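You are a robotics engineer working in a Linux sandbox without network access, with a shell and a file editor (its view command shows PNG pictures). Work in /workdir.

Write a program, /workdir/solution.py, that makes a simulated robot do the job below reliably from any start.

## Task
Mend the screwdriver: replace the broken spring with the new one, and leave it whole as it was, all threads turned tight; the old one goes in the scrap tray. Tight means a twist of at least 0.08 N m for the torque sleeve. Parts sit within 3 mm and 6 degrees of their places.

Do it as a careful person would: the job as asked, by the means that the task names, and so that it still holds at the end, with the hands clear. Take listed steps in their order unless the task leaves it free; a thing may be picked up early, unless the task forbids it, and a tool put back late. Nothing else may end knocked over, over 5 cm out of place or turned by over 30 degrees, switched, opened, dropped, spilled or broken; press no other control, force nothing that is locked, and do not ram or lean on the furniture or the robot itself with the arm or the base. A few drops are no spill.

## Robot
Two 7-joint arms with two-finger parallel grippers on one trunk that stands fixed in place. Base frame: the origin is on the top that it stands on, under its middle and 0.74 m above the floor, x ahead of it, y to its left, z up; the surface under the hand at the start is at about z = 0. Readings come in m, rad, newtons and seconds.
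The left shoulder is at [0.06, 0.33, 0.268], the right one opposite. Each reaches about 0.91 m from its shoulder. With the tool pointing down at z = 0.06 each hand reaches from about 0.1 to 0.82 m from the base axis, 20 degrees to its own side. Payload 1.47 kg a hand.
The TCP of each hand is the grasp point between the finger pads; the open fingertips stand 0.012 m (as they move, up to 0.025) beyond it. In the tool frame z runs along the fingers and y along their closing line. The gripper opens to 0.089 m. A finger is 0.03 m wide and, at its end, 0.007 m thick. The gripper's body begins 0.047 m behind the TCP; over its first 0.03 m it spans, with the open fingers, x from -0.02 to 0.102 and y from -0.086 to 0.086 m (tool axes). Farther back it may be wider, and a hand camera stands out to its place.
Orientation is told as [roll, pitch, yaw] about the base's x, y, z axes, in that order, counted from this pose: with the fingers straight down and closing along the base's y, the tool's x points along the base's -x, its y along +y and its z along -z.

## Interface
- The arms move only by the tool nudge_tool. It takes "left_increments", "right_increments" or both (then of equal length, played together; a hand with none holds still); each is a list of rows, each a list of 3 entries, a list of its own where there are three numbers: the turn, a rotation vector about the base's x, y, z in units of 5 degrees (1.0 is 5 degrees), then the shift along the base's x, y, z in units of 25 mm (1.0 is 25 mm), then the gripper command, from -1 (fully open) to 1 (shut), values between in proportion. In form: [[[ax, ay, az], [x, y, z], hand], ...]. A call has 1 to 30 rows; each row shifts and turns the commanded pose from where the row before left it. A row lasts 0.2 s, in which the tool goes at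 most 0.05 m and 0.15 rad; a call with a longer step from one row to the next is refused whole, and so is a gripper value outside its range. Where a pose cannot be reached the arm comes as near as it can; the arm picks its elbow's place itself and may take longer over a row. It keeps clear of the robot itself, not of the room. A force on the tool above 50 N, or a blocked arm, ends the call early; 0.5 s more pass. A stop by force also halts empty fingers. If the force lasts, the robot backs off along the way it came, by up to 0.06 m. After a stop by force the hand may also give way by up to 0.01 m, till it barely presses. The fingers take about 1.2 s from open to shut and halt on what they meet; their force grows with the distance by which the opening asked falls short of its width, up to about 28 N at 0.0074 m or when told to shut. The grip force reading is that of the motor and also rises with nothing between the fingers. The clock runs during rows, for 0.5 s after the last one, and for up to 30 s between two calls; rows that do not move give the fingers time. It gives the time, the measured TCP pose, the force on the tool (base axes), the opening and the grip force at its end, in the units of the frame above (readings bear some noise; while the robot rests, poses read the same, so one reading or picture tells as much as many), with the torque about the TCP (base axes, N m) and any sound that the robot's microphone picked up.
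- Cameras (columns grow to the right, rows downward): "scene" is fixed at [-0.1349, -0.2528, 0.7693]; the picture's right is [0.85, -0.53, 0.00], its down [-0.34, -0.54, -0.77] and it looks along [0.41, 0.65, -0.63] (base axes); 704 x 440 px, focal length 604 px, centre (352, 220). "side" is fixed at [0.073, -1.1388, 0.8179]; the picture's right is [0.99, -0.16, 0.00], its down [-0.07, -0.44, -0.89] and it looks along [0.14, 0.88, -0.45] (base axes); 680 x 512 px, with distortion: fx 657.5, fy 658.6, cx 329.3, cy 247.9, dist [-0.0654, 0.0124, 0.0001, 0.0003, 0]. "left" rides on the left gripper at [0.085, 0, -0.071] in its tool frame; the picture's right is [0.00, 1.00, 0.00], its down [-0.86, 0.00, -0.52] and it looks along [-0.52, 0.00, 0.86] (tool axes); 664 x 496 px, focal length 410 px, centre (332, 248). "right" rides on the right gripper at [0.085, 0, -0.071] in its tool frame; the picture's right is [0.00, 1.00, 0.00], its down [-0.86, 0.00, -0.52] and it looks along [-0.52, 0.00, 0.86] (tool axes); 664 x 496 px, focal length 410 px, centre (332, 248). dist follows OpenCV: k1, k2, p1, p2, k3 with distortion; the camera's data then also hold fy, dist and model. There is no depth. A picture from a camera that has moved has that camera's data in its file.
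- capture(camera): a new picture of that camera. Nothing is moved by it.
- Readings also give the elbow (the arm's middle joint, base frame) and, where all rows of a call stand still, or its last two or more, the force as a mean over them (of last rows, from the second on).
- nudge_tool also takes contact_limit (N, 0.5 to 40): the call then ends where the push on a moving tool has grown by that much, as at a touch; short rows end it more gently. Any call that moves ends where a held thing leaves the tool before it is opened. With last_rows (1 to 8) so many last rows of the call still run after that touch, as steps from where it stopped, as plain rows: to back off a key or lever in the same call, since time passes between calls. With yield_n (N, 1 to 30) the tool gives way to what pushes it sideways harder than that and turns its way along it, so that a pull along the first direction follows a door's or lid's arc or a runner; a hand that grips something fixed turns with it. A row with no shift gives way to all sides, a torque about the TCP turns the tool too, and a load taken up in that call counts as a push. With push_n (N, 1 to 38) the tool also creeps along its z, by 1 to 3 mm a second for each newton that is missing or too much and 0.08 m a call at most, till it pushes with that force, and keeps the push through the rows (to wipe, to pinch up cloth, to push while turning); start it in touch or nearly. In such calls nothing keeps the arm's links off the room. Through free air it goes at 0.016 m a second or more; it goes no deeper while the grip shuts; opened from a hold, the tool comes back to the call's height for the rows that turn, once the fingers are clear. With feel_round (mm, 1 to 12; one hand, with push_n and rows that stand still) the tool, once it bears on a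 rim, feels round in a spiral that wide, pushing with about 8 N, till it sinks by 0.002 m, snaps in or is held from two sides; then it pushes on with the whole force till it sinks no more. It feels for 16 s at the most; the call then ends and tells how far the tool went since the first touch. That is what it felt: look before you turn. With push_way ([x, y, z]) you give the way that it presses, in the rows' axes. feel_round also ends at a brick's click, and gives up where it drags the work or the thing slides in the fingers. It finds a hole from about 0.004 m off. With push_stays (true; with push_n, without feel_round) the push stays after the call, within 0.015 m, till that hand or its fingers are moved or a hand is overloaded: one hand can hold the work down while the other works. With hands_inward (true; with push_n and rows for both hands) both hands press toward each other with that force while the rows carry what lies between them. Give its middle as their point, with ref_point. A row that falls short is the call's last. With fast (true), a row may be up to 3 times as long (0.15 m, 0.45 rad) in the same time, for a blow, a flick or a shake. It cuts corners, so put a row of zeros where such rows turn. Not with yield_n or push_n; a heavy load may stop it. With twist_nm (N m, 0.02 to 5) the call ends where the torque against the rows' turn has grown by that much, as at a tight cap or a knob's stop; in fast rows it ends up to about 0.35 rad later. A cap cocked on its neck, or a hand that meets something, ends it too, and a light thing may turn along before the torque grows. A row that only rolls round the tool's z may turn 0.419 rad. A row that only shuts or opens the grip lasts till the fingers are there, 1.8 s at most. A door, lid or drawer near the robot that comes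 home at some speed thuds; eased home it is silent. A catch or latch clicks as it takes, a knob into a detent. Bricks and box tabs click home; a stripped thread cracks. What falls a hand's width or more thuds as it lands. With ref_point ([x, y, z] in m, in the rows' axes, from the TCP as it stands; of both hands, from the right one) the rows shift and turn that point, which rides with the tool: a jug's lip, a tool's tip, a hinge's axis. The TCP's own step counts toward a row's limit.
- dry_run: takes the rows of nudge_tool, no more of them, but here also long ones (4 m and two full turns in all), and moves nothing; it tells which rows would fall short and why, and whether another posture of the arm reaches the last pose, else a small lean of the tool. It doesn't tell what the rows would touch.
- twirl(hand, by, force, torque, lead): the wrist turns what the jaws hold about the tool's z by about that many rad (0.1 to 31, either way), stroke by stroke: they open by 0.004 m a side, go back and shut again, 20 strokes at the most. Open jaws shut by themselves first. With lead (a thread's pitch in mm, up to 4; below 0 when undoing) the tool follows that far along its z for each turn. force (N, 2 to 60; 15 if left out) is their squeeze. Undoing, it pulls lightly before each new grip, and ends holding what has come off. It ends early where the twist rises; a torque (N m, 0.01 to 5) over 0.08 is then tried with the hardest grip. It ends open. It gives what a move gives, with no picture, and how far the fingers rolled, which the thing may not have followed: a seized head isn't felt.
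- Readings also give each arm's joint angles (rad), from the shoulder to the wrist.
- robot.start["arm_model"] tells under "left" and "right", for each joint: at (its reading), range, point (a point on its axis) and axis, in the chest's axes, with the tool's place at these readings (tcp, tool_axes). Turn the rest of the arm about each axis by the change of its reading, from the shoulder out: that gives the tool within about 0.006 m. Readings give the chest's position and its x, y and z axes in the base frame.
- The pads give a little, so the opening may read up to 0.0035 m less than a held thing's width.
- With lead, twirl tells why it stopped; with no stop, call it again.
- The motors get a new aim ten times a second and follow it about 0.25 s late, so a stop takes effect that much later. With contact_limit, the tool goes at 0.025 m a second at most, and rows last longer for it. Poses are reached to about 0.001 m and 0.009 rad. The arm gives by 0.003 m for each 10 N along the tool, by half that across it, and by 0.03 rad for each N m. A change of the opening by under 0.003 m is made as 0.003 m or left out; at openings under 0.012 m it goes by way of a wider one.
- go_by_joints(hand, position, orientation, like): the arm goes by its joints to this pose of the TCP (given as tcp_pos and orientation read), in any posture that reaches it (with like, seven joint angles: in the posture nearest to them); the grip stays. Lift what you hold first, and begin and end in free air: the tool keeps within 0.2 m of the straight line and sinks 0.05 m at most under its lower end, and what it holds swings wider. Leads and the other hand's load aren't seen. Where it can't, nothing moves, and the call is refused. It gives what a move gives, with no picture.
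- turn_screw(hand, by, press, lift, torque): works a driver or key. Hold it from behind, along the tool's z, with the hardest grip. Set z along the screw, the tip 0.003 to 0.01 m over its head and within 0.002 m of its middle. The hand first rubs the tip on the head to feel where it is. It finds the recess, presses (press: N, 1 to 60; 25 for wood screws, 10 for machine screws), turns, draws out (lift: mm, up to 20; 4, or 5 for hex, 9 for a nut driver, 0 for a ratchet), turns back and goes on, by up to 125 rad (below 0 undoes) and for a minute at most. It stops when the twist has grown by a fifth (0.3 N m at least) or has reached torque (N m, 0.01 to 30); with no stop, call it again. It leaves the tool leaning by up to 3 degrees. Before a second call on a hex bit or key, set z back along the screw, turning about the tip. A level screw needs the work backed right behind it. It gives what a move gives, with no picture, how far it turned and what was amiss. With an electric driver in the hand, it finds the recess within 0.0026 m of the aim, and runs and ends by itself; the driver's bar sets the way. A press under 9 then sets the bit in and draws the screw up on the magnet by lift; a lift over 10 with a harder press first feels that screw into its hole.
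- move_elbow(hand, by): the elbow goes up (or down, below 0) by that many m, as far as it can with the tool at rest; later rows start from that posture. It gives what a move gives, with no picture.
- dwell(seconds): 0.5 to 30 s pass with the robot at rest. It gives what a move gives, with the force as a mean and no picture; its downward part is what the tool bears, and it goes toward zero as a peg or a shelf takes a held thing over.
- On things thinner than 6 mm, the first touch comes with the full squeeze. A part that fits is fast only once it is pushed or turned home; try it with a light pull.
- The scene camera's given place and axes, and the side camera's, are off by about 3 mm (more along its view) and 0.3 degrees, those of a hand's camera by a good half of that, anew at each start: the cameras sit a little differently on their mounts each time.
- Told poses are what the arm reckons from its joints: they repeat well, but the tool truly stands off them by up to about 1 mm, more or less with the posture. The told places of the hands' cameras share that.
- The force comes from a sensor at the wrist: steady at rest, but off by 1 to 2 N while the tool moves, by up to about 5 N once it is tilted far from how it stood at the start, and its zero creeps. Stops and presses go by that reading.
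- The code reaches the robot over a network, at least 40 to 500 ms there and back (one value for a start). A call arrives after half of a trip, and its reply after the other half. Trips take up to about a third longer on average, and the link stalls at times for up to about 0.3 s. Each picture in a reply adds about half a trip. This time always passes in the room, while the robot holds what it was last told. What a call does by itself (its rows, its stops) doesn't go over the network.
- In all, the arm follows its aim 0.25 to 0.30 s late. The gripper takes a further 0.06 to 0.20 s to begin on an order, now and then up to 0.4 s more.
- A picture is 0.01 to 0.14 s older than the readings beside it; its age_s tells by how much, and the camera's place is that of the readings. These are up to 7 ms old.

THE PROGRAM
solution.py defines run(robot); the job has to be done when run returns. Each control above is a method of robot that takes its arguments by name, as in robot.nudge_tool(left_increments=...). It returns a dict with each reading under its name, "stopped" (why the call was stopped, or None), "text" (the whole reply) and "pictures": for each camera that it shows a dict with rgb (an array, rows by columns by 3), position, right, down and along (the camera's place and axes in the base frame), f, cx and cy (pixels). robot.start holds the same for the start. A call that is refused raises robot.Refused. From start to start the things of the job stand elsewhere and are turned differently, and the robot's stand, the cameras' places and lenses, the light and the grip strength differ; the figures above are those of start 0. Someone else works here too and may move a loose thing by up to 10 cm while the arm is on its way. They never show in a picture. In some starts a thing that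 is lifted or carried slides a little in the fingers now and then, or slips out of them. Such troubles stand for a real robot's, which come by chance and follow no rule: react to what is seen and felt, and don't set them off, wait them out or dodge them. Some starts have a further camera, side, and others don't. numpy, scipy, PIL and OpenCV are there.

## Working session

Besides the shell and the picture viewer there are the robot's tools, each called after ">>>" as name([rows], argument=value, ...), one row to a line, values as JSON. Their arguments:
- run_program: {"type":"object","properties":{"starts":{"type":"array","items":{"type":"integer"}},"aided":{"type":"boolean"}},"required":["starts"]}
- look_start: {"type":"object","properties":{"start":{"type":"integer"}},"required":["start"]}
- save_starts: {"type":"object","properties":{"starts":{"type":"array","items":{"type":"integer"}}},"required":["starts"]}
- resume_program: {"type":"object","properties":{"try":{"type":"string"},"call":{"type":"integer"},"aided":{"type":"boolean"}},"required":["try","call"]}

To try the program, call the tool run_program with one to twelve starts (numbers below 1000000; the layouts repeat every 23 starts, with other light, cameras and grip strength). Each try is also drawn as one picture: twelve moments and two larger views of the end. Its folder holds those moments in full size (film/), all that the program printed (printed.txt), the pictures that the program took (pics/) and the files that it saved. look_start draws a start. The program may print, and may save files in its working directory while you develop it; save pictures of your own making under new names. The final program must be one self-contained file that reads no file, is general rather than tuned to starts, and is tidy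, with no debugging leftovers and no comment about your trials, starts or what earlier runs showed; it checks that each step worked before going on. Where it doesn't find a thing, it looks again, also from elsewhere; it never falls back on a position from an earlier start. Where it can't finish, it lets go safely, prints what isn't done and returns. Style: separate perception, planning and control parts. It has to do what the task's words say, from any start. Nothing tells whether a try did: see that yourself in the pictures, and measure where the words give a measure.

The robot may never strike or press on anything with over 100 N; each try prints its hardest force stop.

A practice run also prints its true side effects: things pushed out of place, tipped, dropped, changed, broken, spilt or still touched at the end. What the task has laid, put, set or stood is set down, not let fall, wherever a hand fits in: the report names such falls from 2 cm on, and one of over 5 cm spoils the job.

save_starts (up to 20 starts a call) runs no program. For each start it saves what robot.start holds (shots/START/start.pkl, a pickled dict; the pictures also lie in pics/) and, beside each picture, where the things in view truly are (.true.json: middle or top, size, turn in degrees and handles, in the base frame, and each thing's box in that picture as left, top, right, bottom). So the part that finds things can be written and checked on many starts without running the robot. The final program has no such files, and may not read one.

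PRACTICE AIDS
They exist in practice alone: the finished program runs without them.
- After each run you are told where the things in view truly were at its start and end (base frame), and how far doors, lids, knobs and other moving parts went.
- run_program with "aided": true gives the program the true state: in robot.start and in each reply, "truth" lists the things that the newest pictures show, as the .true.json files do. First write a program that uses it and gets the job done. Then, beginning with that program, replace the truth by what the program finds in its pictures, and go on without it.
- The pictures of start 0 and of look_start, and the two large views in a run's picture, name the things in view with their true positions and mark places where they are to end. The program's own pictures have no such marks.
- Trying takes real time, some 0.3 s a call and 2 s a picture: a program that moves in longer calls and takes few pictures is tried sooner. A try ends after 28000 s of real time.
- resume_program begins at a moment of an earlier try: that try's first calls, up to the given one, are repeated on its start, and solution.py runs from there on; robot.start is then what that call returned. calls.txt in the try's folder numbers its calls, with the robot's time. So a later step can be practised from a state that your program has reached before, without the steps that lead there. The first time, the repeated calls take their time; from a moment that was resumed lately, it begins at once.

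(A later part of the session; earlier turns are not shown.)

```bash
cd /workdir && sed -n 620,1180p solution.py
```

```text
        return None, np.inf
    if part is SLEEVE:
        guesses.append(replace(guesses[0], axis=-UP))
    for angle in np.arange(0, 2 * np.pi if part is SLEEVE else np.pi, np.pi / 4):
        guesses.append(Placing(part, at_height(spot, floor + part.radius), level(angle)))
    placing, doubt = min((fit_placing(traces, guess) for guess in guesses), key=lambda fit: fit[1])
    return placing, doubt / (GREATEST_DOUBT * part.radius)


def likely_spots(views, part, region):
    """Spots of the region that show a patch of the part's colour and size, the likeliest first."""
    core = disc(0.8 * part.radius / CELL).astype(np.float32)
    reach = np.hypot(part.radius, part.height / 2)
    steps = CELL * np.hypot(*np.mgrid[-25:26, -25:26])
    surround = ((steps > 1.6 * reach) & (steps < 1.6 * reach + 0.012)).astype(np.float32)
    scores, vacant = np.zeros((2,) + region.shape, np.float32)
    for view in views:
        chart = view.sample(view.mask(part.colour), GRID + UP * part.height / 2)
        patch = cv2.filter2D(chart, -1, core / core.sum()) - 2 * cv2.filter2D(chart, -1, surround / surround.sum())
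        scores += patch.clip(0) * region
        if view.tool:
            vacant = np.maximum(vacant, bare_bench(view))
    scores *= 1 - cv2.filter2D(vacant, -1, core / core.sum()) ** 2
    spots = []
    while scores.max() > 0.25 and len(spots) < 4:
        spots.append(GRID.reshape(-1, 3)[scores.argmax()])
        scores[grid_distance(spots[-1]) < 2.5 * reach] = 0
    return spots


# =============================================================================
# Planning
# =============================================================================

# ---- The robot --------------------------------------------------------------

# An arm that is stretched straight up: link, radius and middle line, from the shoulder.
LINKS = [
    (0, 0.048, [(0, 0, -0.268), (0, 0, 0)]),
    (1, 0.050, [(0, 0, 0), (0, -0.06, 0)]),
    (2, 0.050, [(0, -0.07, 0), (0, -0.07, 0.09), (0, 0, 0.12), (0, 0, 0.2)]),
    (3, 0.048, [(0, 0, 0.2), (0.0525, 0, 0.293)]),
    (4, 0.045, [(0.0525, 0, 0.293), (0.0525, 0.07, 0.293), (-0.025, 0.07, 0.37), (-0.025, 0, 0.38),
                (-0.025, 0, 0.52)]),
    (5, 0.038, [(-0.025, 0, 0.5), (-0.025, 0.05, 0.57), (-0.025, 0.05, 0.6355)]),
    (6, 0.041, [(-0.101, 0, 0.69), (-0.025, 0, 0.6355), (-0.101, 0, 0.6355), (-0.101, 0, 0.73)]),
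]

# Opposite corners, in the tool frame, of the gripper's body, motor, camera, strut and plug.
GRIPPER_BOXES = [
    ((-0.022, -0.055, -0.08), (0.022, 0.055, -0.047)),
    ((-0.034, -0.053, -0.15), (0.034, 0.053, -0.08)),
    ((-0.06, -0.021, -0.122), (-0.03, 0.021, -0.08)),
    ((0.072, -0.016, -0.097), (0.105, 0.016, -0.064)),
    ((0.03, -0.006, -0.13), (0.08, 0.006, -0.09)),
    ((-0.01, 0.035, -0.175), (0.01, 0.055, -0.155)),
]

SELF_MARGIN = 0.018     # the robot does not come nearer to itself than this


def box_surface(corner, opposite, spacing):
    ticks = [np.linspace(a, b, 2 + int(abs(b - a) / spacing)) for a, b in zip(corner, opposite)]
    points = np.array(list(product(*ticks)))
    return points[(np.isclose(points, corner) | np.isclose(points, opposite)).any(axis=1)]


@lru_cache(maxsize=None)
def gripper_surface(opening):
    """Points on the gripper, in the tool frame."""
    tip, pad = finger_reach(opening), opening / 2
    finger = np.vstack([
        box_surface((-FINGER_HALF_WIDTH, pad, tip - 0.012), (FINGER_HALF_WIDTH, pad + 0.007, tip), 0.006),
        box_surface((-FINGER_HALF_WIDTH, pad, tip - 0.05), (FINGER_HALF_WIDTH, pad + 0.015, tip - 0.012), 0.008),
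        box_surface((-0.01, pad, -0.075), (0.01, 0.06 + 0.29 * opening, -0.03), 0.012)])
    return np.vstack([finger, finger * (1, -1, 1)] + [box_surface(*box, 0.016) for box in GRIPPER_BOXES])


class Arm:
    """Kinematics and shape of one arm."""

    def __init__(self, start, name):
        model = start["arm_model"][name]
        chest = Pose(np.array(start["chest position"]), np.array(start["chest axes"]).T)
        self.limits = (np.array(model["range"]) + (0.03, -0.03)).T
        self.pivots = chest.to_world(model["point"])
        self.hinges = unit(np.array(model["axis"]) @ chest.axes.T)
        self.tool = Pose(chest.to_world(model["tcp"]), chest.axes @ np.array(model["tool_axes"]).T)
        self.pivots, self.hinges, self.tool = self.chain(-np.array(model["at"]))
        self.shoulder = self.pivots[0]
        self.sense = np.sign(self.hinges[0, 2])
        self.balls = [(link, radius, self.shoulder + np.vstack([
            np.linspace(a, b, 2 + int(np.linalg.norm(np.subtract(b, a)) / 0.035)) for a, b in zip(line, line[1:])]))
            for link, radius, line in LINKS]

    def links(self, joints):
        """How each link is displaced from the stretched arm."""
        links = [Pose(np.zeros(3), np.eye(3))]
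        for pivot, hinge, angle in zip(self.pivots, self.hinges, joints):
            rotation = turn(hinge * angle)
            links.append(Pose(links[-1].to_world(pivot - rotation @ pivot), links[-1].axes @ rotation))
        return links

    def chain(self, joints):
        links = self.links(joints)
        return (np.array([link.to_world(pivot) for link, pivot in zip(links, self.pivots)]),
                np.array([link.axes @ hinge for link, hinge in zip(links, self.hinges)]),
                Pose(links[-1].to_world(self.tool.pos), links[-1].axes @ self.tool.axes))

    def shape(self, joints, numbers, margin=0.0):
        """The links with these numbers, as balls."""
        links = self.links(joints)
        chosen = [self.balls[number] for number in numbers]
        return Balls(np.vstack([links[link].to_world(line) for link, _, line in chosen]),
                     np.concatenate([np.full(len(line), radius + margin) for _, radius, line in chosen]))

    def solve(self, pose, joints):
        """Joint angles near the given ones that reach the pose, or None."""
        for _ in range(40):
            pivots, hinges, tool = self.chain(joints)
            error = np.r_[pose.pos - tool.pos, 0.2 * turn_between(tool.axes, pose.axes)]
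            if np.linalg.norm(error) < 0.0005:
                return joints
            jacobian = np.c_[np.cross(hinges, tool.pos - pivots), 0.2 * hinges]
            step = jacobian @ np.linalg.solve(jacobian.T @ jacobian + 1e-4 * np.eye(6), error)
            joints = np.clip(joints + step * min(1.0, 0.3 / np.abs(step).max()), *self.limits)
        return None

    def posture(self, pose):
        """The usual posture, elbow up, that reaches the pose, or None."""
        _, bearing, _, roll, _ = self.to_polar(pose)
        return self.solve(pose, np.array([self.sense * bearing, -0.5, 0, 2.3, 0, 1.3, -self.sense * roll]))

    def to_polar(self, pose, joints=None):
        """Radius, bearing and height about the arm's base; the wrist's roll from camera outward; tilt."""
        bearing = heading(pose.pos - self.shoulder)
        about = 0.0 if joints is None else -0.5 * self.sense * joints[6]
        roll = about + wrap(pose.side - bearing - about)
        return np.array([apart(pose.pos, self.shoulder), bearing, pose.pos[2], roll, pose.tilt])

    def from_polar(self, radius, bearing, height, roll=0.0, tilt=0.0):
        return Pose(at_height(self.shoulder + radius * level(bearing), height), tool_axes(bearing + roll, tilt))


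# ---- Obstacles --------------------------------------------------------------


def beyond(excess):
    """Signed distance from a solid, given by how much points exceed its half sizes."""
    return np.linalg.norm(excess.clip(0), axis=1) + excess.max(axis=1).clip(None, 0)


@dataclass(eq=False)
class Balls:
    centres: np.ndarray
    radii: np.ndarray

    def distance(self, points):
        return (cdist(points, self.centres) - self.radii).min(axis=1)

    def gap_to(self, solid):
        return (solid.distance(self.centres) - self.radii).min()


@dataclass(eq=False)
class Box:
    frame: Pose
    middle: np.ndarray
    half: np.ndarray

    def distance(self, points):
        return beyond(np.abs(self.frame.to_local(points) - self.middle) - self.half)


@dataclass(eq=False)
class Post:
    spot: np.ndarray
    radius: float
    top: float

    def distance(self, points):
        return beyond(np.c_[np.linalg.norm(points[:, :2] - self.spot[:2], axis=1) - self.radius,
                            points[:, 2] - self.top])


@dataclass(eq=False)
class Cylinder:
    placing: Placing

    def distance(self, points):
        part, axis, offsets = self.placing.part, self.placing.axis, points - self.placing.centre
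        return beyond(np.c_[np.linalg.norm(np.cross(offsets, axis), axis=1) - part.radius,
                            np.abs(offsets @ axis) - part.height / 2])


class Fence:
    """Keeps the hands from what lies far ahead, where a plain wall looks like more bench."""
    AHEAD = 0.57

    def distance(self, points):
        return self.AHEAD - points[:, 0]


class Clutter:
    """Whatever covers the bench and is not known: taken to be the taller the wider it is, and tall at the back."""
    LOW, TALL, BACK = 0.07, 0.28, 0.43

    def __init__(self, chart):
        self.outside = room_within(~chart)
        self.top = (0.02 + room_within(chart)).clip(self.LOW, self.TALL)
        self.top[GRID[..., 0] > self.BACK] = self.TALL

    def distance(self, points):
        return beyond(np.c_[on_grid(self.outside, points) - CELL, points[:, 2] - on_grid(self.top, points)])


@dataclass(eq=False)
class Bench:
    """What is known of the workplace."""
    arm_bases: list
    bare: np.ndarray = field(default_factory=lambda: np.zeros(GRID.shape[:2], bool))
    holder: Pose = None
    tray: Pose = None
    leaflet: Pose = None
    parts: dict = field(default_factory=dict)

    @property
    def spindle(self):
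        return self.holder.pos

    def note(self, placing):
        if placing:
            self.parts[placing.part] = placing

    def on_spindle(self, placing):
        return apart(placing.centre, self.spindle) < 0.006 and placing.lowest > 0.1

    def on_seat(self, placing):
        return self.on_spindle(placing) and placing.lowest < placing.part.seat + 0.003

    def in_tray(self, point):
        return self.tray is not None and bool(np.all(np.abs(self.tray.to_local(point))[:2] < TRAY_HALF[:2]))

    def floor_at(self, spot):
        if np.all(np.abs(self.holder.to_local(spot))[:2] < PLATE_HALF[:2]):
            return 2 * PLATE_HALF[2]
        return TRAY_FLOOR if self.in_tray(spot) else 0.0

    def furniture(self):
        solids = [Post(np.zeros(3), 0.08, 0.13), Balls(np.linspace((0, 0, 0.1), (-0.1, 0, 0.7), 16), 0.05)]
        solids += [Post(base, 0.064, 0.015) for base in self.arm_bases]
        if self.holder:
            solids += [Box(self.holder, UP * half[2], half) for half in (PLATE_HALF, SOCKET_HALF)]
            solids += [Post(self.spindle, radius, top)
                       for radius, top in ((0.028, 0.14), (0.019, 0.203), (0.005, BIT_TIP))]
        if self.tray:
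            solids += [Box(self.tray, TRAY_HALF * (UP + way * axis) - 0.0015 * way * axis,
                           TRAY_HALF * (1 - axis) + 0.0015 * axis) for axis in (X, Y) for way in (1, -1)]
        if self.leaflet:
            depth, width, height = LEAFLET_SIZE
            slope = Pose(self.leaflet.pos, self.leaflet.axes @ turn(-Y * np.arctan2(height, depth)))
            for frame, length in ((slope, np.hypot(depth, height)), (self.leaflet, depth)):
                half = np.array([length, width, 0.012]) / 2
                solids.append(Box(frame, half * (1, 0, -1.3), half))
        return solids

    def loose_parts(self, without):
        return [Cylinder(placing) for part, placing in self.parts.items()
                if part is not without and not self.on_spindle(placing)]

    def obstacles(self, without=None):
        solids = self.furniture()
        cells = GRID.reshape(-1, 3)
        known = np.any([solid.distance(cells) < 0.03 for solid in solids], axis=0).reshape(self.bare.shape)
        if self.tray:
            known |= grid_distance(self.tray.pos) < TRAY_HALF[0]
        unknown = cv2.morphologyEx((~self.bare & ~known).astype(np.uint8), cv2.MORPH_OPEN, disc(0.021 / CELL))
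        return solids + self.loose_parts(without) + [Fence(), Clutter(unknown > 0)]

    def open_ground(self):
        """Chart of where a stray part may have come to rest."""
        region = convex_cover(self.bare) & (GRID[..., 0] < Fence.AHEAD - 0.05) & (grid_distance(self.spindle) > 0.03)
        if self.leaflet:
            behind, along, _ = np.moveaxis(self.leaflet.to_local(GRID), -1, 0)
            region &= (behind < 0) | (np.abs(along) > LEAFLET_SIZE[1] / 2 - 0.02)
        return region

    def free_spots(self, arm, without):
        """Bare spots with room for a part, where this arm works with its fingers down; the best first."""
        room = room_within(cv2.morphologyEx(self.bare.astype(np.uint8), cv2.MORPH_CLOSE, disc(1)))
        for part, placing in self.parts.items():
            if part is not without:
                room = np.minimum(room, grid_distance(placing.centre) - 0.035)
        radius = grid_distance(arm.shoulder)
        scores = room.clip(0, 0.06) - 0.1 * radius - 0.05 * np.abs(GRID[..., 1])
        scores[(room < 0.03) | (radius < 0.235) | (radius > 0.5)] = -1
        spots = []
        while scores.max() > -1 and len(spots) < 12:
            spots.append(GRID.reshape(-1, 3)[scores.argmax()])
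            scores[grid_distance(spots[-1]) < 0.03] = -1
        return spots


# ---- Where to grip, let go and look -----------------------------------------

STANDOFF = 0.06
WIDE, NARROW = 0.02, 0.009      # by how much open fingers are wider than the part between them
ROLLS = np.radians(np.arange(-165, 166, 15))
STEEP_TILTS = np.radians([0, -8, 8, -15, 15, -22, 25, 35, 45, 58])
TURNING_TILTS = np.radians([-28, 47])


@dataclass(frozen=True, eq=False)
class Target:
    """A pose to work at, which the tool enters along its fingers from `standoff` behind."""
    pose: Pose
    opening: float
    standoff: float = 0.0
    cost: float = 0.0           # how much clearance it is worth to avoid this target
    next_tilt: float = 0.0      # of a grip: the tilt with which to set the part down

    @property
    def hover(self):
        return self.pose.shifted(-self.standoff * self.pose.axes[:, 2])


def grip_over(placing, side, tilt=0.0, raised=0.0, offset=0.0):
    """The pose whose pads cover the part's middle, their lowest corner just above the floor."""
    axes, lean = tool_axes(side, tilt), 1 if tilt >= 0 else -1
    corner = np.array([-lean * FINGER_HALF_WIDTH, 0, finger_reach(placing.width_along(axes[:, 1]))])
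    place = (at_height(placing.centre, placing.lowest + placing.part.bare + raised)
             + level(side) * (offset - lean * FINGER_HALF_WIDTH) * (1 - abs(tilt) / np.radians(45)))
    return Pose(place - axes @ corner, axes)


def grip_lying(placing, side, tilt):
    """The pose whose pads cover a lying part, but for the end that points away from the camera."""
    axes, part = tool_axes(side, tilt), placing.part
    corners = np.array([[x, 0, finger_reach(part.diameter)] for x in (-FINGER_HALF_WIDTH, FINGER_HALF_WIDTH)])
    corners = corners @ axes.T
    along = part.bare - part.height / 2 - corners[0] @ level(side)
    return Pose(at_height(placing.centre + along * level(side), placing.lowest + 0.0015 - corners[:, 2].min()), axes)


def wide_or_narrow(placing, pose, cost, next_tilt):
    width = placing.width_along(pose.axes[:, 1])
    return [Target(pose, width + WIDE, STANDOFF, cost, next_tilt),
            Target(pose, width + NARROW, STANDOFF, cost + 0.003, next_tilt)]


def top_grips(arm, placing):
    """Grips with the fingers straight down, as needed to put a part on the spindle."""
    bearing = heading(placing.centre - arm.shoulder)
    for roll in ROLLS:
        yield from wide_or_narrow(placing, grip_over(placing, bearing + roll), 0.002 * abs(roll), 0.0)


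def righting_grips(arm, placing):
    """Grips by which a lying part can be stood up, or one that is upside down laid down."""
    part, (low, high) = placing.part, TURNING_TILTS
    if placing.lying:
        ends = (placing.axis,) if part is SLEEVE else (placing.axis, -placing.axis)
        for end, tilt in product(ends, np.radians([-25, -20, -14])):
            yield from wide_or_narrow(placing, grip_lying(placing, heading(end), tilt), 0.05 * (tilt - low), high)
        return
    bearing = heading(placing.centre - arm.shoulder)
    for roll, tilt in product(ROLLS, TURNING_TILTS):
        pose = grip_over(placing, bearing + roll, tilt, 0.012)
        yield from wide_or_narrow(placing, pose, 0.002 * abs(roll), low + high - tilt)


def shifting_grips(arm, placing):
    """All grips by which a part can be carried elsewhere just as it rests."""
    bearing = heading(placing.centre - arm.shoulder)
    sides, rises = bearing + ROLLS, (0.0, 0.4 * placing.part.height)
    if placing.lying:
        sides = [heading(placing.axis) + quarter * np.pi / 2 + skew for quarter in range(4) for skew in (0, 0.4, -0.4)]
        rises = (0.0, 0.004)
    for side, tilt, raised, offset in product(sides, STEEP_TILTS, rises, (0.0, 0.009, -0.009)):
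        skew = abs(placing.axis @ level(side) * (placing.axis @ level(side + np.pi / 2)))
        cost = 0.001 * abs(wrap(side - bearing)) + 0.008 * abs(tilt) + 0.4 * raised + 0.6 * abs(offset) + 0.03 * skew
        yield from wide_or_narrow(placing, grip_over(placing, side, tilt, raised, offset), cost, tilt)


def releases(arm, held, spots, floor, tilts):
    """Poses that rest a held part on one of the spots; earlier spots and tilts are preferred."""
    targets = []
    for (rank, spot), (lean, tilt), roll in product(enumerate(spots), enumerate(tilts), ROLLS):
        axes = tool_axes(heading(spot - arm.shoulder) + roll, tilt)
        hanging = held.out_of(Pose(np.zeros(3), axes))
        pose = Pose(at_height(spot - hanging.centre, floor - hanging.lowest), axes)
        targets.append(Target(pose, held.width_along(Y) + NARROW, STANDOFF,
                              0.0005 * rank + 0.001 * lean + 0.002 * abs(roll)))
    return targets


def viewpoints(arm, point, opening, unlike):
    """Poses whose camera has the point in the middle of its picture, from sides unlike the given ones."""
    targets = []
    for roll, tilt, distance in product(ROLLS[1::2], np.radians([0, 20, -15, 45]), (0.19, 0.26, 0.34, 0.42)):
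        side = heading(point - arm.shoulder) + roll
        axes = tool_axes(side, tilt)
        cost = 0.05 * distance + 0.002 * abs(roll) + 0.005 * abs(tilt)
        if all(abs(wrap(side - other)) > 0.9 for other in unlike):
            targets.append(Target(Pose(point - axes @ (HAND_CAMERA + distance * HAND_SIGHT), axes), opening, cost=cost))
    return targets


# ---- How to get there -------------------------------------------------------

LEAST_CLEARANCE = 0.002
AMPLE_CLEARANCE = 0.015


def eased(length, angle):
    """The shares of a leg that are covered after each row, starting and ending gently."""
    rows = int(np.ceil(np.pi / 2 * max(length / 0.036, angle / 0.135)))
    return (1 - np.cos(np.linspace(0, np.pi, rows + 1)[1:])) / 2


class Planner:
    """Finds clear poses and routes for one arm, with what it holds, among fixed obstacles."""

    def __init__(self, arm, obstacles, held=None):
        self.arm, self.obstacles = arm, obstacles
        self.load = held.rims(12) if held else np.zeros((0, 3))

    def tool_clearance(self, pose, opening):
        surface = gripper_surface(round(opening, 3))
        points = pose.to_world(np.vstack([surface, self.load]))
        above_bench = points[:len(surface)][surface[:, 2] < -0.04, 2].min()
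        return min([above_bench] + [solid.distance(points).min() for solid in self.obstacles])

    def arm_clearance(self, joints, pose, opening):
        column, upper, wrist = (self.arm.shape(joints, links) for links in ((0, 1, 2), (3, 4), (5, 6)))
        gripper = pose.to_world(gripper_surface(round(opening, 3)))
        own = min(wrist.gap_to(column), column.distance(gripper).min() - SELF_MARGIN)
        others = min([wrist.gap_to(solid) for solid in self.obstacles]
                     + [upper.gap_to(solid) for solid in self.obstacles if not isinstance(solid, Clutter)]
                     + [(wrist.centres[:, 2] - wrist.radii).min()])
        return min(own, others - 0.004)

    def sweep(self, joints, poses, opening, needed):
        """The least clearance along the poses and the final joint angles; it gives up under `needed`."""
        least = np.inf
        for pose in poses:
            least = min(least, self.tool_clearance(pose, opening))
            joints = self.arm.solve(pose, joints) if least >= needed else None
            if joints is None:
                return -np.inf, None
            least = min(least, self.arm_clearance(joints, pose, opening))
        return least, joints

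    def workable(self, targets):
        """The targets that the arm can enter, the best first."""
        def merit(target, clearance):
            return min(clearance, AMPLE_CLEARANCE) - target.cost if clearance >= LEAST_CLEARANCE else -np.inf

        def for_tool(target):
            return self.tool_clearance(target.pose, target.opening)

        def for_all(target):
            joints = self.arm.posture(target.hover)
            way_in = [target.hover.toward(target.pose, share) for share in (0, 0.5, 0.75, 1)]
            return -np.inf if joints is None else self.sweep(joints, way_in, target.opening, LEAST_CLEARANCE)[0]

        targets = list(targets)
        # Each check can only lower a target's merit, so only the leader needs its next one.
        merits = np.array([merit(target, AMPLE_CLEARANCE) for target in targets] + [-np.inf])
        checks = [[for_all, for_tool] for _ in targets]
        while merits.max() > -np.inf:
            best = merits.argmax()
            if checks[best]:
                merits[best] = merit(targets[best], checks[best].pop()(targets[best]))
            else:
                merits[best] = -np.inf
                yield targets[best]

    def through(self, corners):
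        """Poses, one a row, that swing round the arm's base from one polar corner to the next."""
        poses = []
        for start, end in zip(corners, corners[1:]):
            radial, swing, rise, roll, tilt = end - start
            length = np.linalg.norm([radial, swing * max(start[0], end[0]), rise])
            angle = max(np.hypot(swing + roll, tilt), abs(swing))
            if length > 0.001 or angle > 0.01:
                poses += [self.arm.from_polar(*(start + share * (end - start))) for share in eased(length, angle)]
        return poses

    @staticmethod
    def detours(start, end):
        """Ever wider ways from one polar pose to another: up, across and down."""
        top = max(start[2], end[2])
        for height, radius in product([top] + [z for z in (0.16, 0.29, 0.37) if z > top], (None, 0.24, 0.3, 0.19)):
            first, last = start.copy(), end.copy()
            first[2] = last[2] = height
            if radius is None:
                yield [start, first, last, end]
                continue
            first[[0, 4]] = last[[0, 4]] = radius, 0.0
            yield [start, first, last, end]
            first[3] = last[3] = 0.0
            yield [start, first, last, end]
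        yield [start, end]

    def routes(self, pose, joints, target):
        """Clear routes from this pose to the target's hover pose, those with ample clearance first."""
        ends = min(self.tool_clearance(end, target.opening) for end in (pose, target.hover))
        needed = min(LEAST_CLEARANCE, min(ends, self.arm_clearance(joints, pose, target.opening)) - 0.001)
        tight = []
        for corners in self.detours(self.arm.to_polar(pose, joints), self.arm.to_polar(target.hover)):
            route = self.through(corners)[:-1] + [target.hover]
            clearance, arrived = self.sweep(joints, route, target.opening, needed)
            if clearance < needed or self.sweep(arrived, [target.pose], target.opening, -np.inf)[1] is None:
                continue
            if clearance >= min(AMPLE_CLEARANCE, 0.8 * ends):
                yield route
            else:
                tight.append((clearance, route))
        yield from (route for _, route in sorted(tight, key=lambda entry: -entry[0]))


# =============================================================================
# Control
# =============================================================================

ROWS_PER_CALL = 30
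TOUCH = 3.0             # N
STROKE = 1.0            # the wrist rolls this far to either side
SLEEVE_GRIP = SLEEVE.diameter - 0.01
STILL = np.zeros(3)


class Mishap(Exception):
    """A step did not go as planned."""


class NoWay(Mishap):
    """A hand cannot get to where it is wanted."""


class Hand:
    """Moves one arm and its gripper, and keeps track of what it holds."""

    def __init__(self, robot, name):
        self.robot, self.name, self.readings = robot, name, robot.start
        self.arm = Arm(robot.start, name)
        self.asked_opening = FULL_OPENING
        self.mount_error = np.zeros(3)
        self.held = None        # a placing in the tool frame
        self.way_back = []      # its last route, from the end to the beginning

    def reading(self, what):
        return np.array(self.readings[f"{self.name}_{what}"], float)

    @property
    def pose(self):
        rotation = Rotation.from_euler("xyz", self.reading("orientation")).as_matrix()
        return Pose(self.reading("tcp_pos"), rotation @ FINGERS_DOWN)

    @property
```

```bash
cd /workdir && sed -n 1180,1500p solution.py
```

```text
    @property
    def joints(self):
        return self.reading("joint angles")

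    @property
    def contorted(self):
        return abs(self.joints[2]) > 2.0

    def look(self):
        return View(self.robot.capture(camera=self.name)["pictures"][self.name], self.pose, self.mount_error)

    def grips(self, held):
        return -0.004 < self.reading("finger_gap") - held.width_along(Y) < 0.002

    # ---- Rows

    def row(self, rotation=STILL, shift=STILL):
        return [(np.degrees(rotation) / 5).tolist(), (shift / 0.025).tolist(),
                1 - 2 * self.asked_opening / FULL_OPENING]

    def grip_row(self, opening):
        self.asked_opening = opening
        return self.row()

    def roll_rows(self, angle, step=0.4):
        count = max(1, int(np.ceil(abs(angle) / step - 0.01)))
        return [self.row(rotation=UP * angle / count)] * count

    def rows_along(self, poses):
        poses = [self.pose] + poses
        return [self.row(turn_between(a.axes, b.axes), b.pos - a.pos) for a, b in zip(poses, poses[1:])]

    def play(self, rows, **limits):
        """Run the rows; tells whether they ran to their end."""
        for first in range(0, len(rows), ROWS_PER_CALL):
            increments = {f"{self.name}_increments": rows[first:first + ROWS_PER_CALL]}
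            self.readings = self.robot.nudge_tool(**increments, **limits)
            if self.held and not self.grips(self.held):
                lost = self.held.part
                self.let_go()
                raise Mishap(f"the {lost.name} slipped out of the fingers")
            if self.readings["stopped"]:
                return False
        return True

    # ---- Moves

    def can_follow(self, poses):
        stride = 1 + len(poses) // ROWS_PER_CALL
        rows = self.rows_along(poses[::-stride][::-1])
        try:
            return "every row is in reach" in self.robot.dry_run(**{f"{self.name}_increments": rows})["text"]
        except self.robot.Refused:
            return False

    def follow(self, poses):
        if not self.play(self.rows_along(poses)) or not self.pose.is_near(poses[-1]):
            raise Mishap(f"the {self.name} arm was held up on its way")

    def take_route(self, route):
        self.way_back = route[::-1] + [self.pose]
        self.follow(route)

    def go_back(self):
        """Back along the last route, from wherever on it the hand has got to."""
        way, self.way_back = self.way_back, []
        here = np.argmin([self.pose.distance_to(pose) for pose in way])
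        self.glide(way[here])
        self.follow(way[here:])

    def straighten(self):
        """Bring the elbow into its usual place; for high, free air only."""
        posture = self.arm.posture(self.pose)
        if posture is not None and np.abs(posture - self.joints).max() > 0.2:
            self.readings = self.robot.go_by_joints(
                hand=self.name, position=self.pose.pos.tolist(),
                orientation=self.reading("orientation").tolist(), like=posture.tolist())

    def glide(self, goal):
        """Straight to the goal, through free air."""
        start = self.pose
        shares = eased(np.linalg.norm(goal.pos - start.pos), np.linalg.norm(turn_between(start.axes, goal.axes)))
        self.follow([start.toward(goal, share) for share in shares[:-1]] + [goal])

    def creep(self, goal, step=0.005):
        """Slowly toward the goal; tells whether it got there without touching anything."""
        start = self.pose
        count = 1 + int(np.linalg.norm(goal.pos - start.pos) / step)
        poses = [start.toward(goal, share) for share in np.linspace(0, 1, count + 1)[1:]]
        return self.play(self.rows_along(poses), contact_limit=TOUCH)

    def feel_down(self, goal):
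        """Sink onto the goal in short legs; tells how far above it something was touched, or None."""
        for height in (0.06, 0.042, 0.01, -0.005):
            if self.pose.pos[2] > goal.pos[2] + height + 0.002:
                if not self.creep(goal.shifted(UP * height), 0.005 if height > 0 else 0.002):
                    return self.pose.pos[2] - goal.pos[2]
        return None

    def set_opening(self, opening):
        self.play([self.grip_row(opening), self.row()])

    def let_go(self):
        held, self.held = self.held, None
        self.set_opening(held.width_along(Y) + NARROW)

    def lifting_force(self):
        self.play([self.row()] * 3)
        return -self.reading("mean force")[2]

    # ---- Turning the sleeve; `seat` is the pose that grips it in the middle of a stroke

    def begin_stroke(self, seat, roll):
        """Open, roll to one end of the stroke and centre there."""
        swing = roll - wrap(self.pose.side - seat.side)
        self.play([self.grip_row(SLEEVE.diameter + NARROW)] + self.roll_rows(swing))
        if np.linalg.norm(self.pose.pos - seat.pos) > 0.001:
            self.glide(Pose(seat.pos, turn(UP * roll) @ seat.axes))

    def stroke(self, seat, sense, step=0.4, **limits):
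        """Grip the sleeve and turn it, anticlockwise for a positive sense; tells whether it went all the way."""
        self.begin_stroke(seat, -sense * STROKE)
        return self.play([self.grip_row(SLEEVE_GRIP)] + self.roll_rows(2 * sense * STROKE, step), **limits)

    def cinch(self, seat, twist):
        """Turn the sleeve clockwise bit by bit; tells whether it came to resist with this twist."""
        self.begin_stroke(seat, STROKE)
        at_rest = self.reading("moment")[2]
        self.set_opening(SLEEVE_GRIP)
        for row in self.roll_rows(-2 * STROKE, 0.08):
            self.play([row])
            if self.reading("moment")[2] - at_rest >= twist:
                return True
        return False

    def comes_loose(self):
        """Whether what is gripped follows a light pull."""
        start, at_rest = self.pose, self.lifting_force()
        self.play([self.row(shift=UP * 0.0008)] * 2)
        loose = self.lifting_force() - at_rest < 1.8
        if not loose:
            self.glide(start)
        return loose


# =============================================================================
# The job
# =============================================================================

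ATTEMPTS = 8
THREAD_ANGLE = 24.0         # the sleeve's thread has nearly four turns
SEATING_TWIST = 0.1         # N m, felt as the sleeve nears its stop
FINAL_TWIST = 0.2           # N m, well over the 0.08 that count as tight
STATION_HEIGHT = 0.272      # here any held part clears the bit


class Workplace:
    """The two hands at the bench: looking round, getting about, picking up and setting down."""

    def __init__(self, robot):
        self.robot = robot
        self.worker, self.helper = Hand(robot, "left"), Hand(robot, "right")
        self.bench = Bench([self.worker.arm.shoulder, self.helper.arm.shoulder])

    # ---- Getting about

    def other(self, hand):
        return self.helper if hand is self.worker else self.worker

    def rest_pose(self, hand):
        outward = np.sign(hand.arm.shoulder[1])
        if hand is self.worker:
            return hand.arm.from_polar(0.36, 1.6 * outward, 0.38)
        return hand.arm.from_polar(0.31, -0.5 * outward, 0.42)

    def planner(self, hand, held=None, ignoring=None):
        """A planner for this hand while the other one rests."""
        other = self.other(hand)
        rest = self.rest_pose(other)
        resting = [other.arm.shape(other.arm.posture(rest), range(len(LINKS)), SELF_MARGIN),
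                   Balls(rest.to_world(gripper_surface(FULL_OPENING)[::40]), 0.03)]
        return Planner(hand.arm, self.bench.obstacles(ignoring) + resting, held)

    def leave_dead_end(self, hand, planner):
        """Take an empty hand back the way it came if it has no clear route to its rest."""
        rest = Target(self.rest_pose(hand), FULL_OPENING)
        if hand.way_back and not hand.held and not any(planner.routes(hand.pose, hand.joints, rest)):
            hand.go_back()

    def travel(self, hand, targets, ignoring=None, suits=None):
        """Bring the hand to the hover pose of the best target that it can get to, and return that target."""
        planner = self.planner(hand, hand.held)
        self.leave_dead_end(hand, planner)
        workable = self.planner(hand, hand.held, ignoring).workable(targets)
        for target in islice(filter(suits, workable), 25):
            for route in islice(planner.routes(hand.pose, hand.joints, target), 3):
                if hand.can_follow(route + [target.pose]):
                    if not hand.held:
                        hand.asked_opening = target.opening
                    hand.take_route(route)
                    return target
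        raise NoWay(f"the {hand.name} hand finds no clear way")

    def park(self, hand):
        self.travel(hand, [Target(self.rest_pose(hand), FULL_OPENING)])
        hand.straighten()

    def go(self, hand, targets, ignoring=None, suits=None):
        """Travel, once the other hand is out of the way."""
        other = self.other(hand)
        if not other.pose.is_near(self.rest_pose(other)):
            self.park(other)
        if hand.contorted and not hand.held:
            self.park(hand)
        return self.travel(hand, targets, ignoring, suits)

    @property
    def station(self):
        """The pose over the screwdriver, with the camera turned away from the arm's base."""
        spindle = self.bench.spindle
        return Pose(at_height(spindle, STATION_HEIGHT), tool_axes(heading(spindle - self.worker.arm.shoulder)))

    def go_to_station(self, part):
        if not self.worker.pose.is_near(self.station):
            self.go(self.worker, [Target(self.station, part.diameter + WIDE)])
        elif not self.worker.held and self.worker.asked_opening != part.diameter + WIDE:
            self.worker.set_opening(part.diameter + WIDE)

    def back_off(self, hand):
        """Draw a hand out of where it was working."""
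        pose = hand.pose
        if self.bench.holder and apart(pose.pos, self.bench.spindle) < 0.02:
            distance = STATION_HEIGHT - pose.pos[2]
        else:
            distance = STANDOFF if pose.pos[2] < 0.06 else 0.0
        if distance > 0.005:
            hand.creep(pose.shifted(-distance * pose.axes[:, 2]))

    # ---- Looking

    def fixed_views(self):
        cameras = [name for name in ("scene", "side") if name in self.robot.start["pictures"]]
        return [View(self.robot.capture(camera=name)["pictures"][name]) for name in cameras]

    def look_round(self, bearing, radius=0.26, swings=(0.7, -0.2, -1.0)):
        """Views from high up, on an arc round the working arm's base."""
        arm, views = self.worker.arm, []
        for swing in swings:
            pose = arm.from_polar(radius, bearing + swing * np.sign(arm.shoulder[1]), 0.38, tilt=0.35)
            with suppress(NoWay):
                self.go(self.worker, [Target(pose, FULL_OPENING)])
                views.append(self.worker.look())
        return views

    def survey(self):
        """Find the screwdriver and chart the bench round it; the nearer hand becomes the worker."""
        rough = find_screwdriver([View(picture) for picture in self.robot.start["pictures"].values()])
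        hands = [self.worker, self.helper]
        tries = [(hand, 0.0, radius) for radius in (0.26, 0.38) for hand in hands]
        if rough is not None:
            nearer = min(hands, key=lambda hand: apart(hand.arm.shoulder, rough))
            tries.insert(0, (nearer, heading(rough - nearer.arm.shoulder), apart(rough, nearer.arm.shoulder) + 0.12))
        for hand, bearing, radius in tries:
            self.worker, self.helper = hand, self.other(hand)
            views = self.look_round(bearing, radius)
            spot = find_screwdriver(views)
            if spot is not None:
                self.chart(views)
                self.bench.holder = find_holder(spot, self.bench.bare)
                return views
        raise Mishap("the screwdriver is nowhere to be seen")

    def chart(self, views):
        bench = self.bench
        for view in views:
            bench.bare |= bare_bench(view)
        bench.leaflet = bench.leaflet or find_leaflet(views, bench.bare)
        bench.tray = find_tray(views) or bench.tray

    def overview(self, *arc):
        views = self.look_round(self.station.side, *arc)
        self.chart(views)
        return views

    def look_at(self, placing, earlier_views):
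        """A clear view of this place from a new side."""
        screens = (self.bench.furniture() + self.bench.loose_parts(placing.part)
                   + [Post(base, 0.06, 0.4) for base in self.bench.arm_bases])

        def in_sight(target):
            ray = np.linspace(target.pose.to_world(HAND_CAMERA), placing.centre, 20)[:-3]
            return all(solid.distance(ray).min() > 0.012 for solid in screens)

        sides = [view.tool.side for view in earlier_views]
        self.go(self.worker, viewpoints(self.worker.arm, placing.centre, 0.07, sides), suits=in_sight)
        return self.worker.look()

    def inspect(self, part, spot, first_view=None):
        """Look from side after side till two views agree on how the part rests at this spot; else None."""
        bench, floor = self.bench, self.bench.floor_at(spot)
        views, showing, best, least_doubt = [], [], None, 2.5
        while least_doubt > 1 and len(views) < (4 if showing else 2):
            try:
                view = first_view or self.look_at(Placing.standing(part, spot, floor), views)
            except NoWay:
                break
            views, first_view = views + [view], None
            bench.bare |= bare_bench(view) & (grid_distance(spot) < 0.15)
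            placing, doubt = recognise_part([view], part, spot, floor)
            if placing:
                fits = [recognise_part([view, other], part, spot, floor) for other in showing]
                best, least_doubt = min(fits + [(placing, 1 + 2 * doubt), (best, least_doubt)], key=lambda fit: fit[1])
                showing.append(view)
            elif looks_vacant(view, at_height(spot, floor), part, bench.in_tray(spot)):
                return None
        return best

    def seen_on_spindle(self, part):
        self.go_to_station(part)
        return find_on_spindle(self.worker.look(), part, self.bench.spindle)
```

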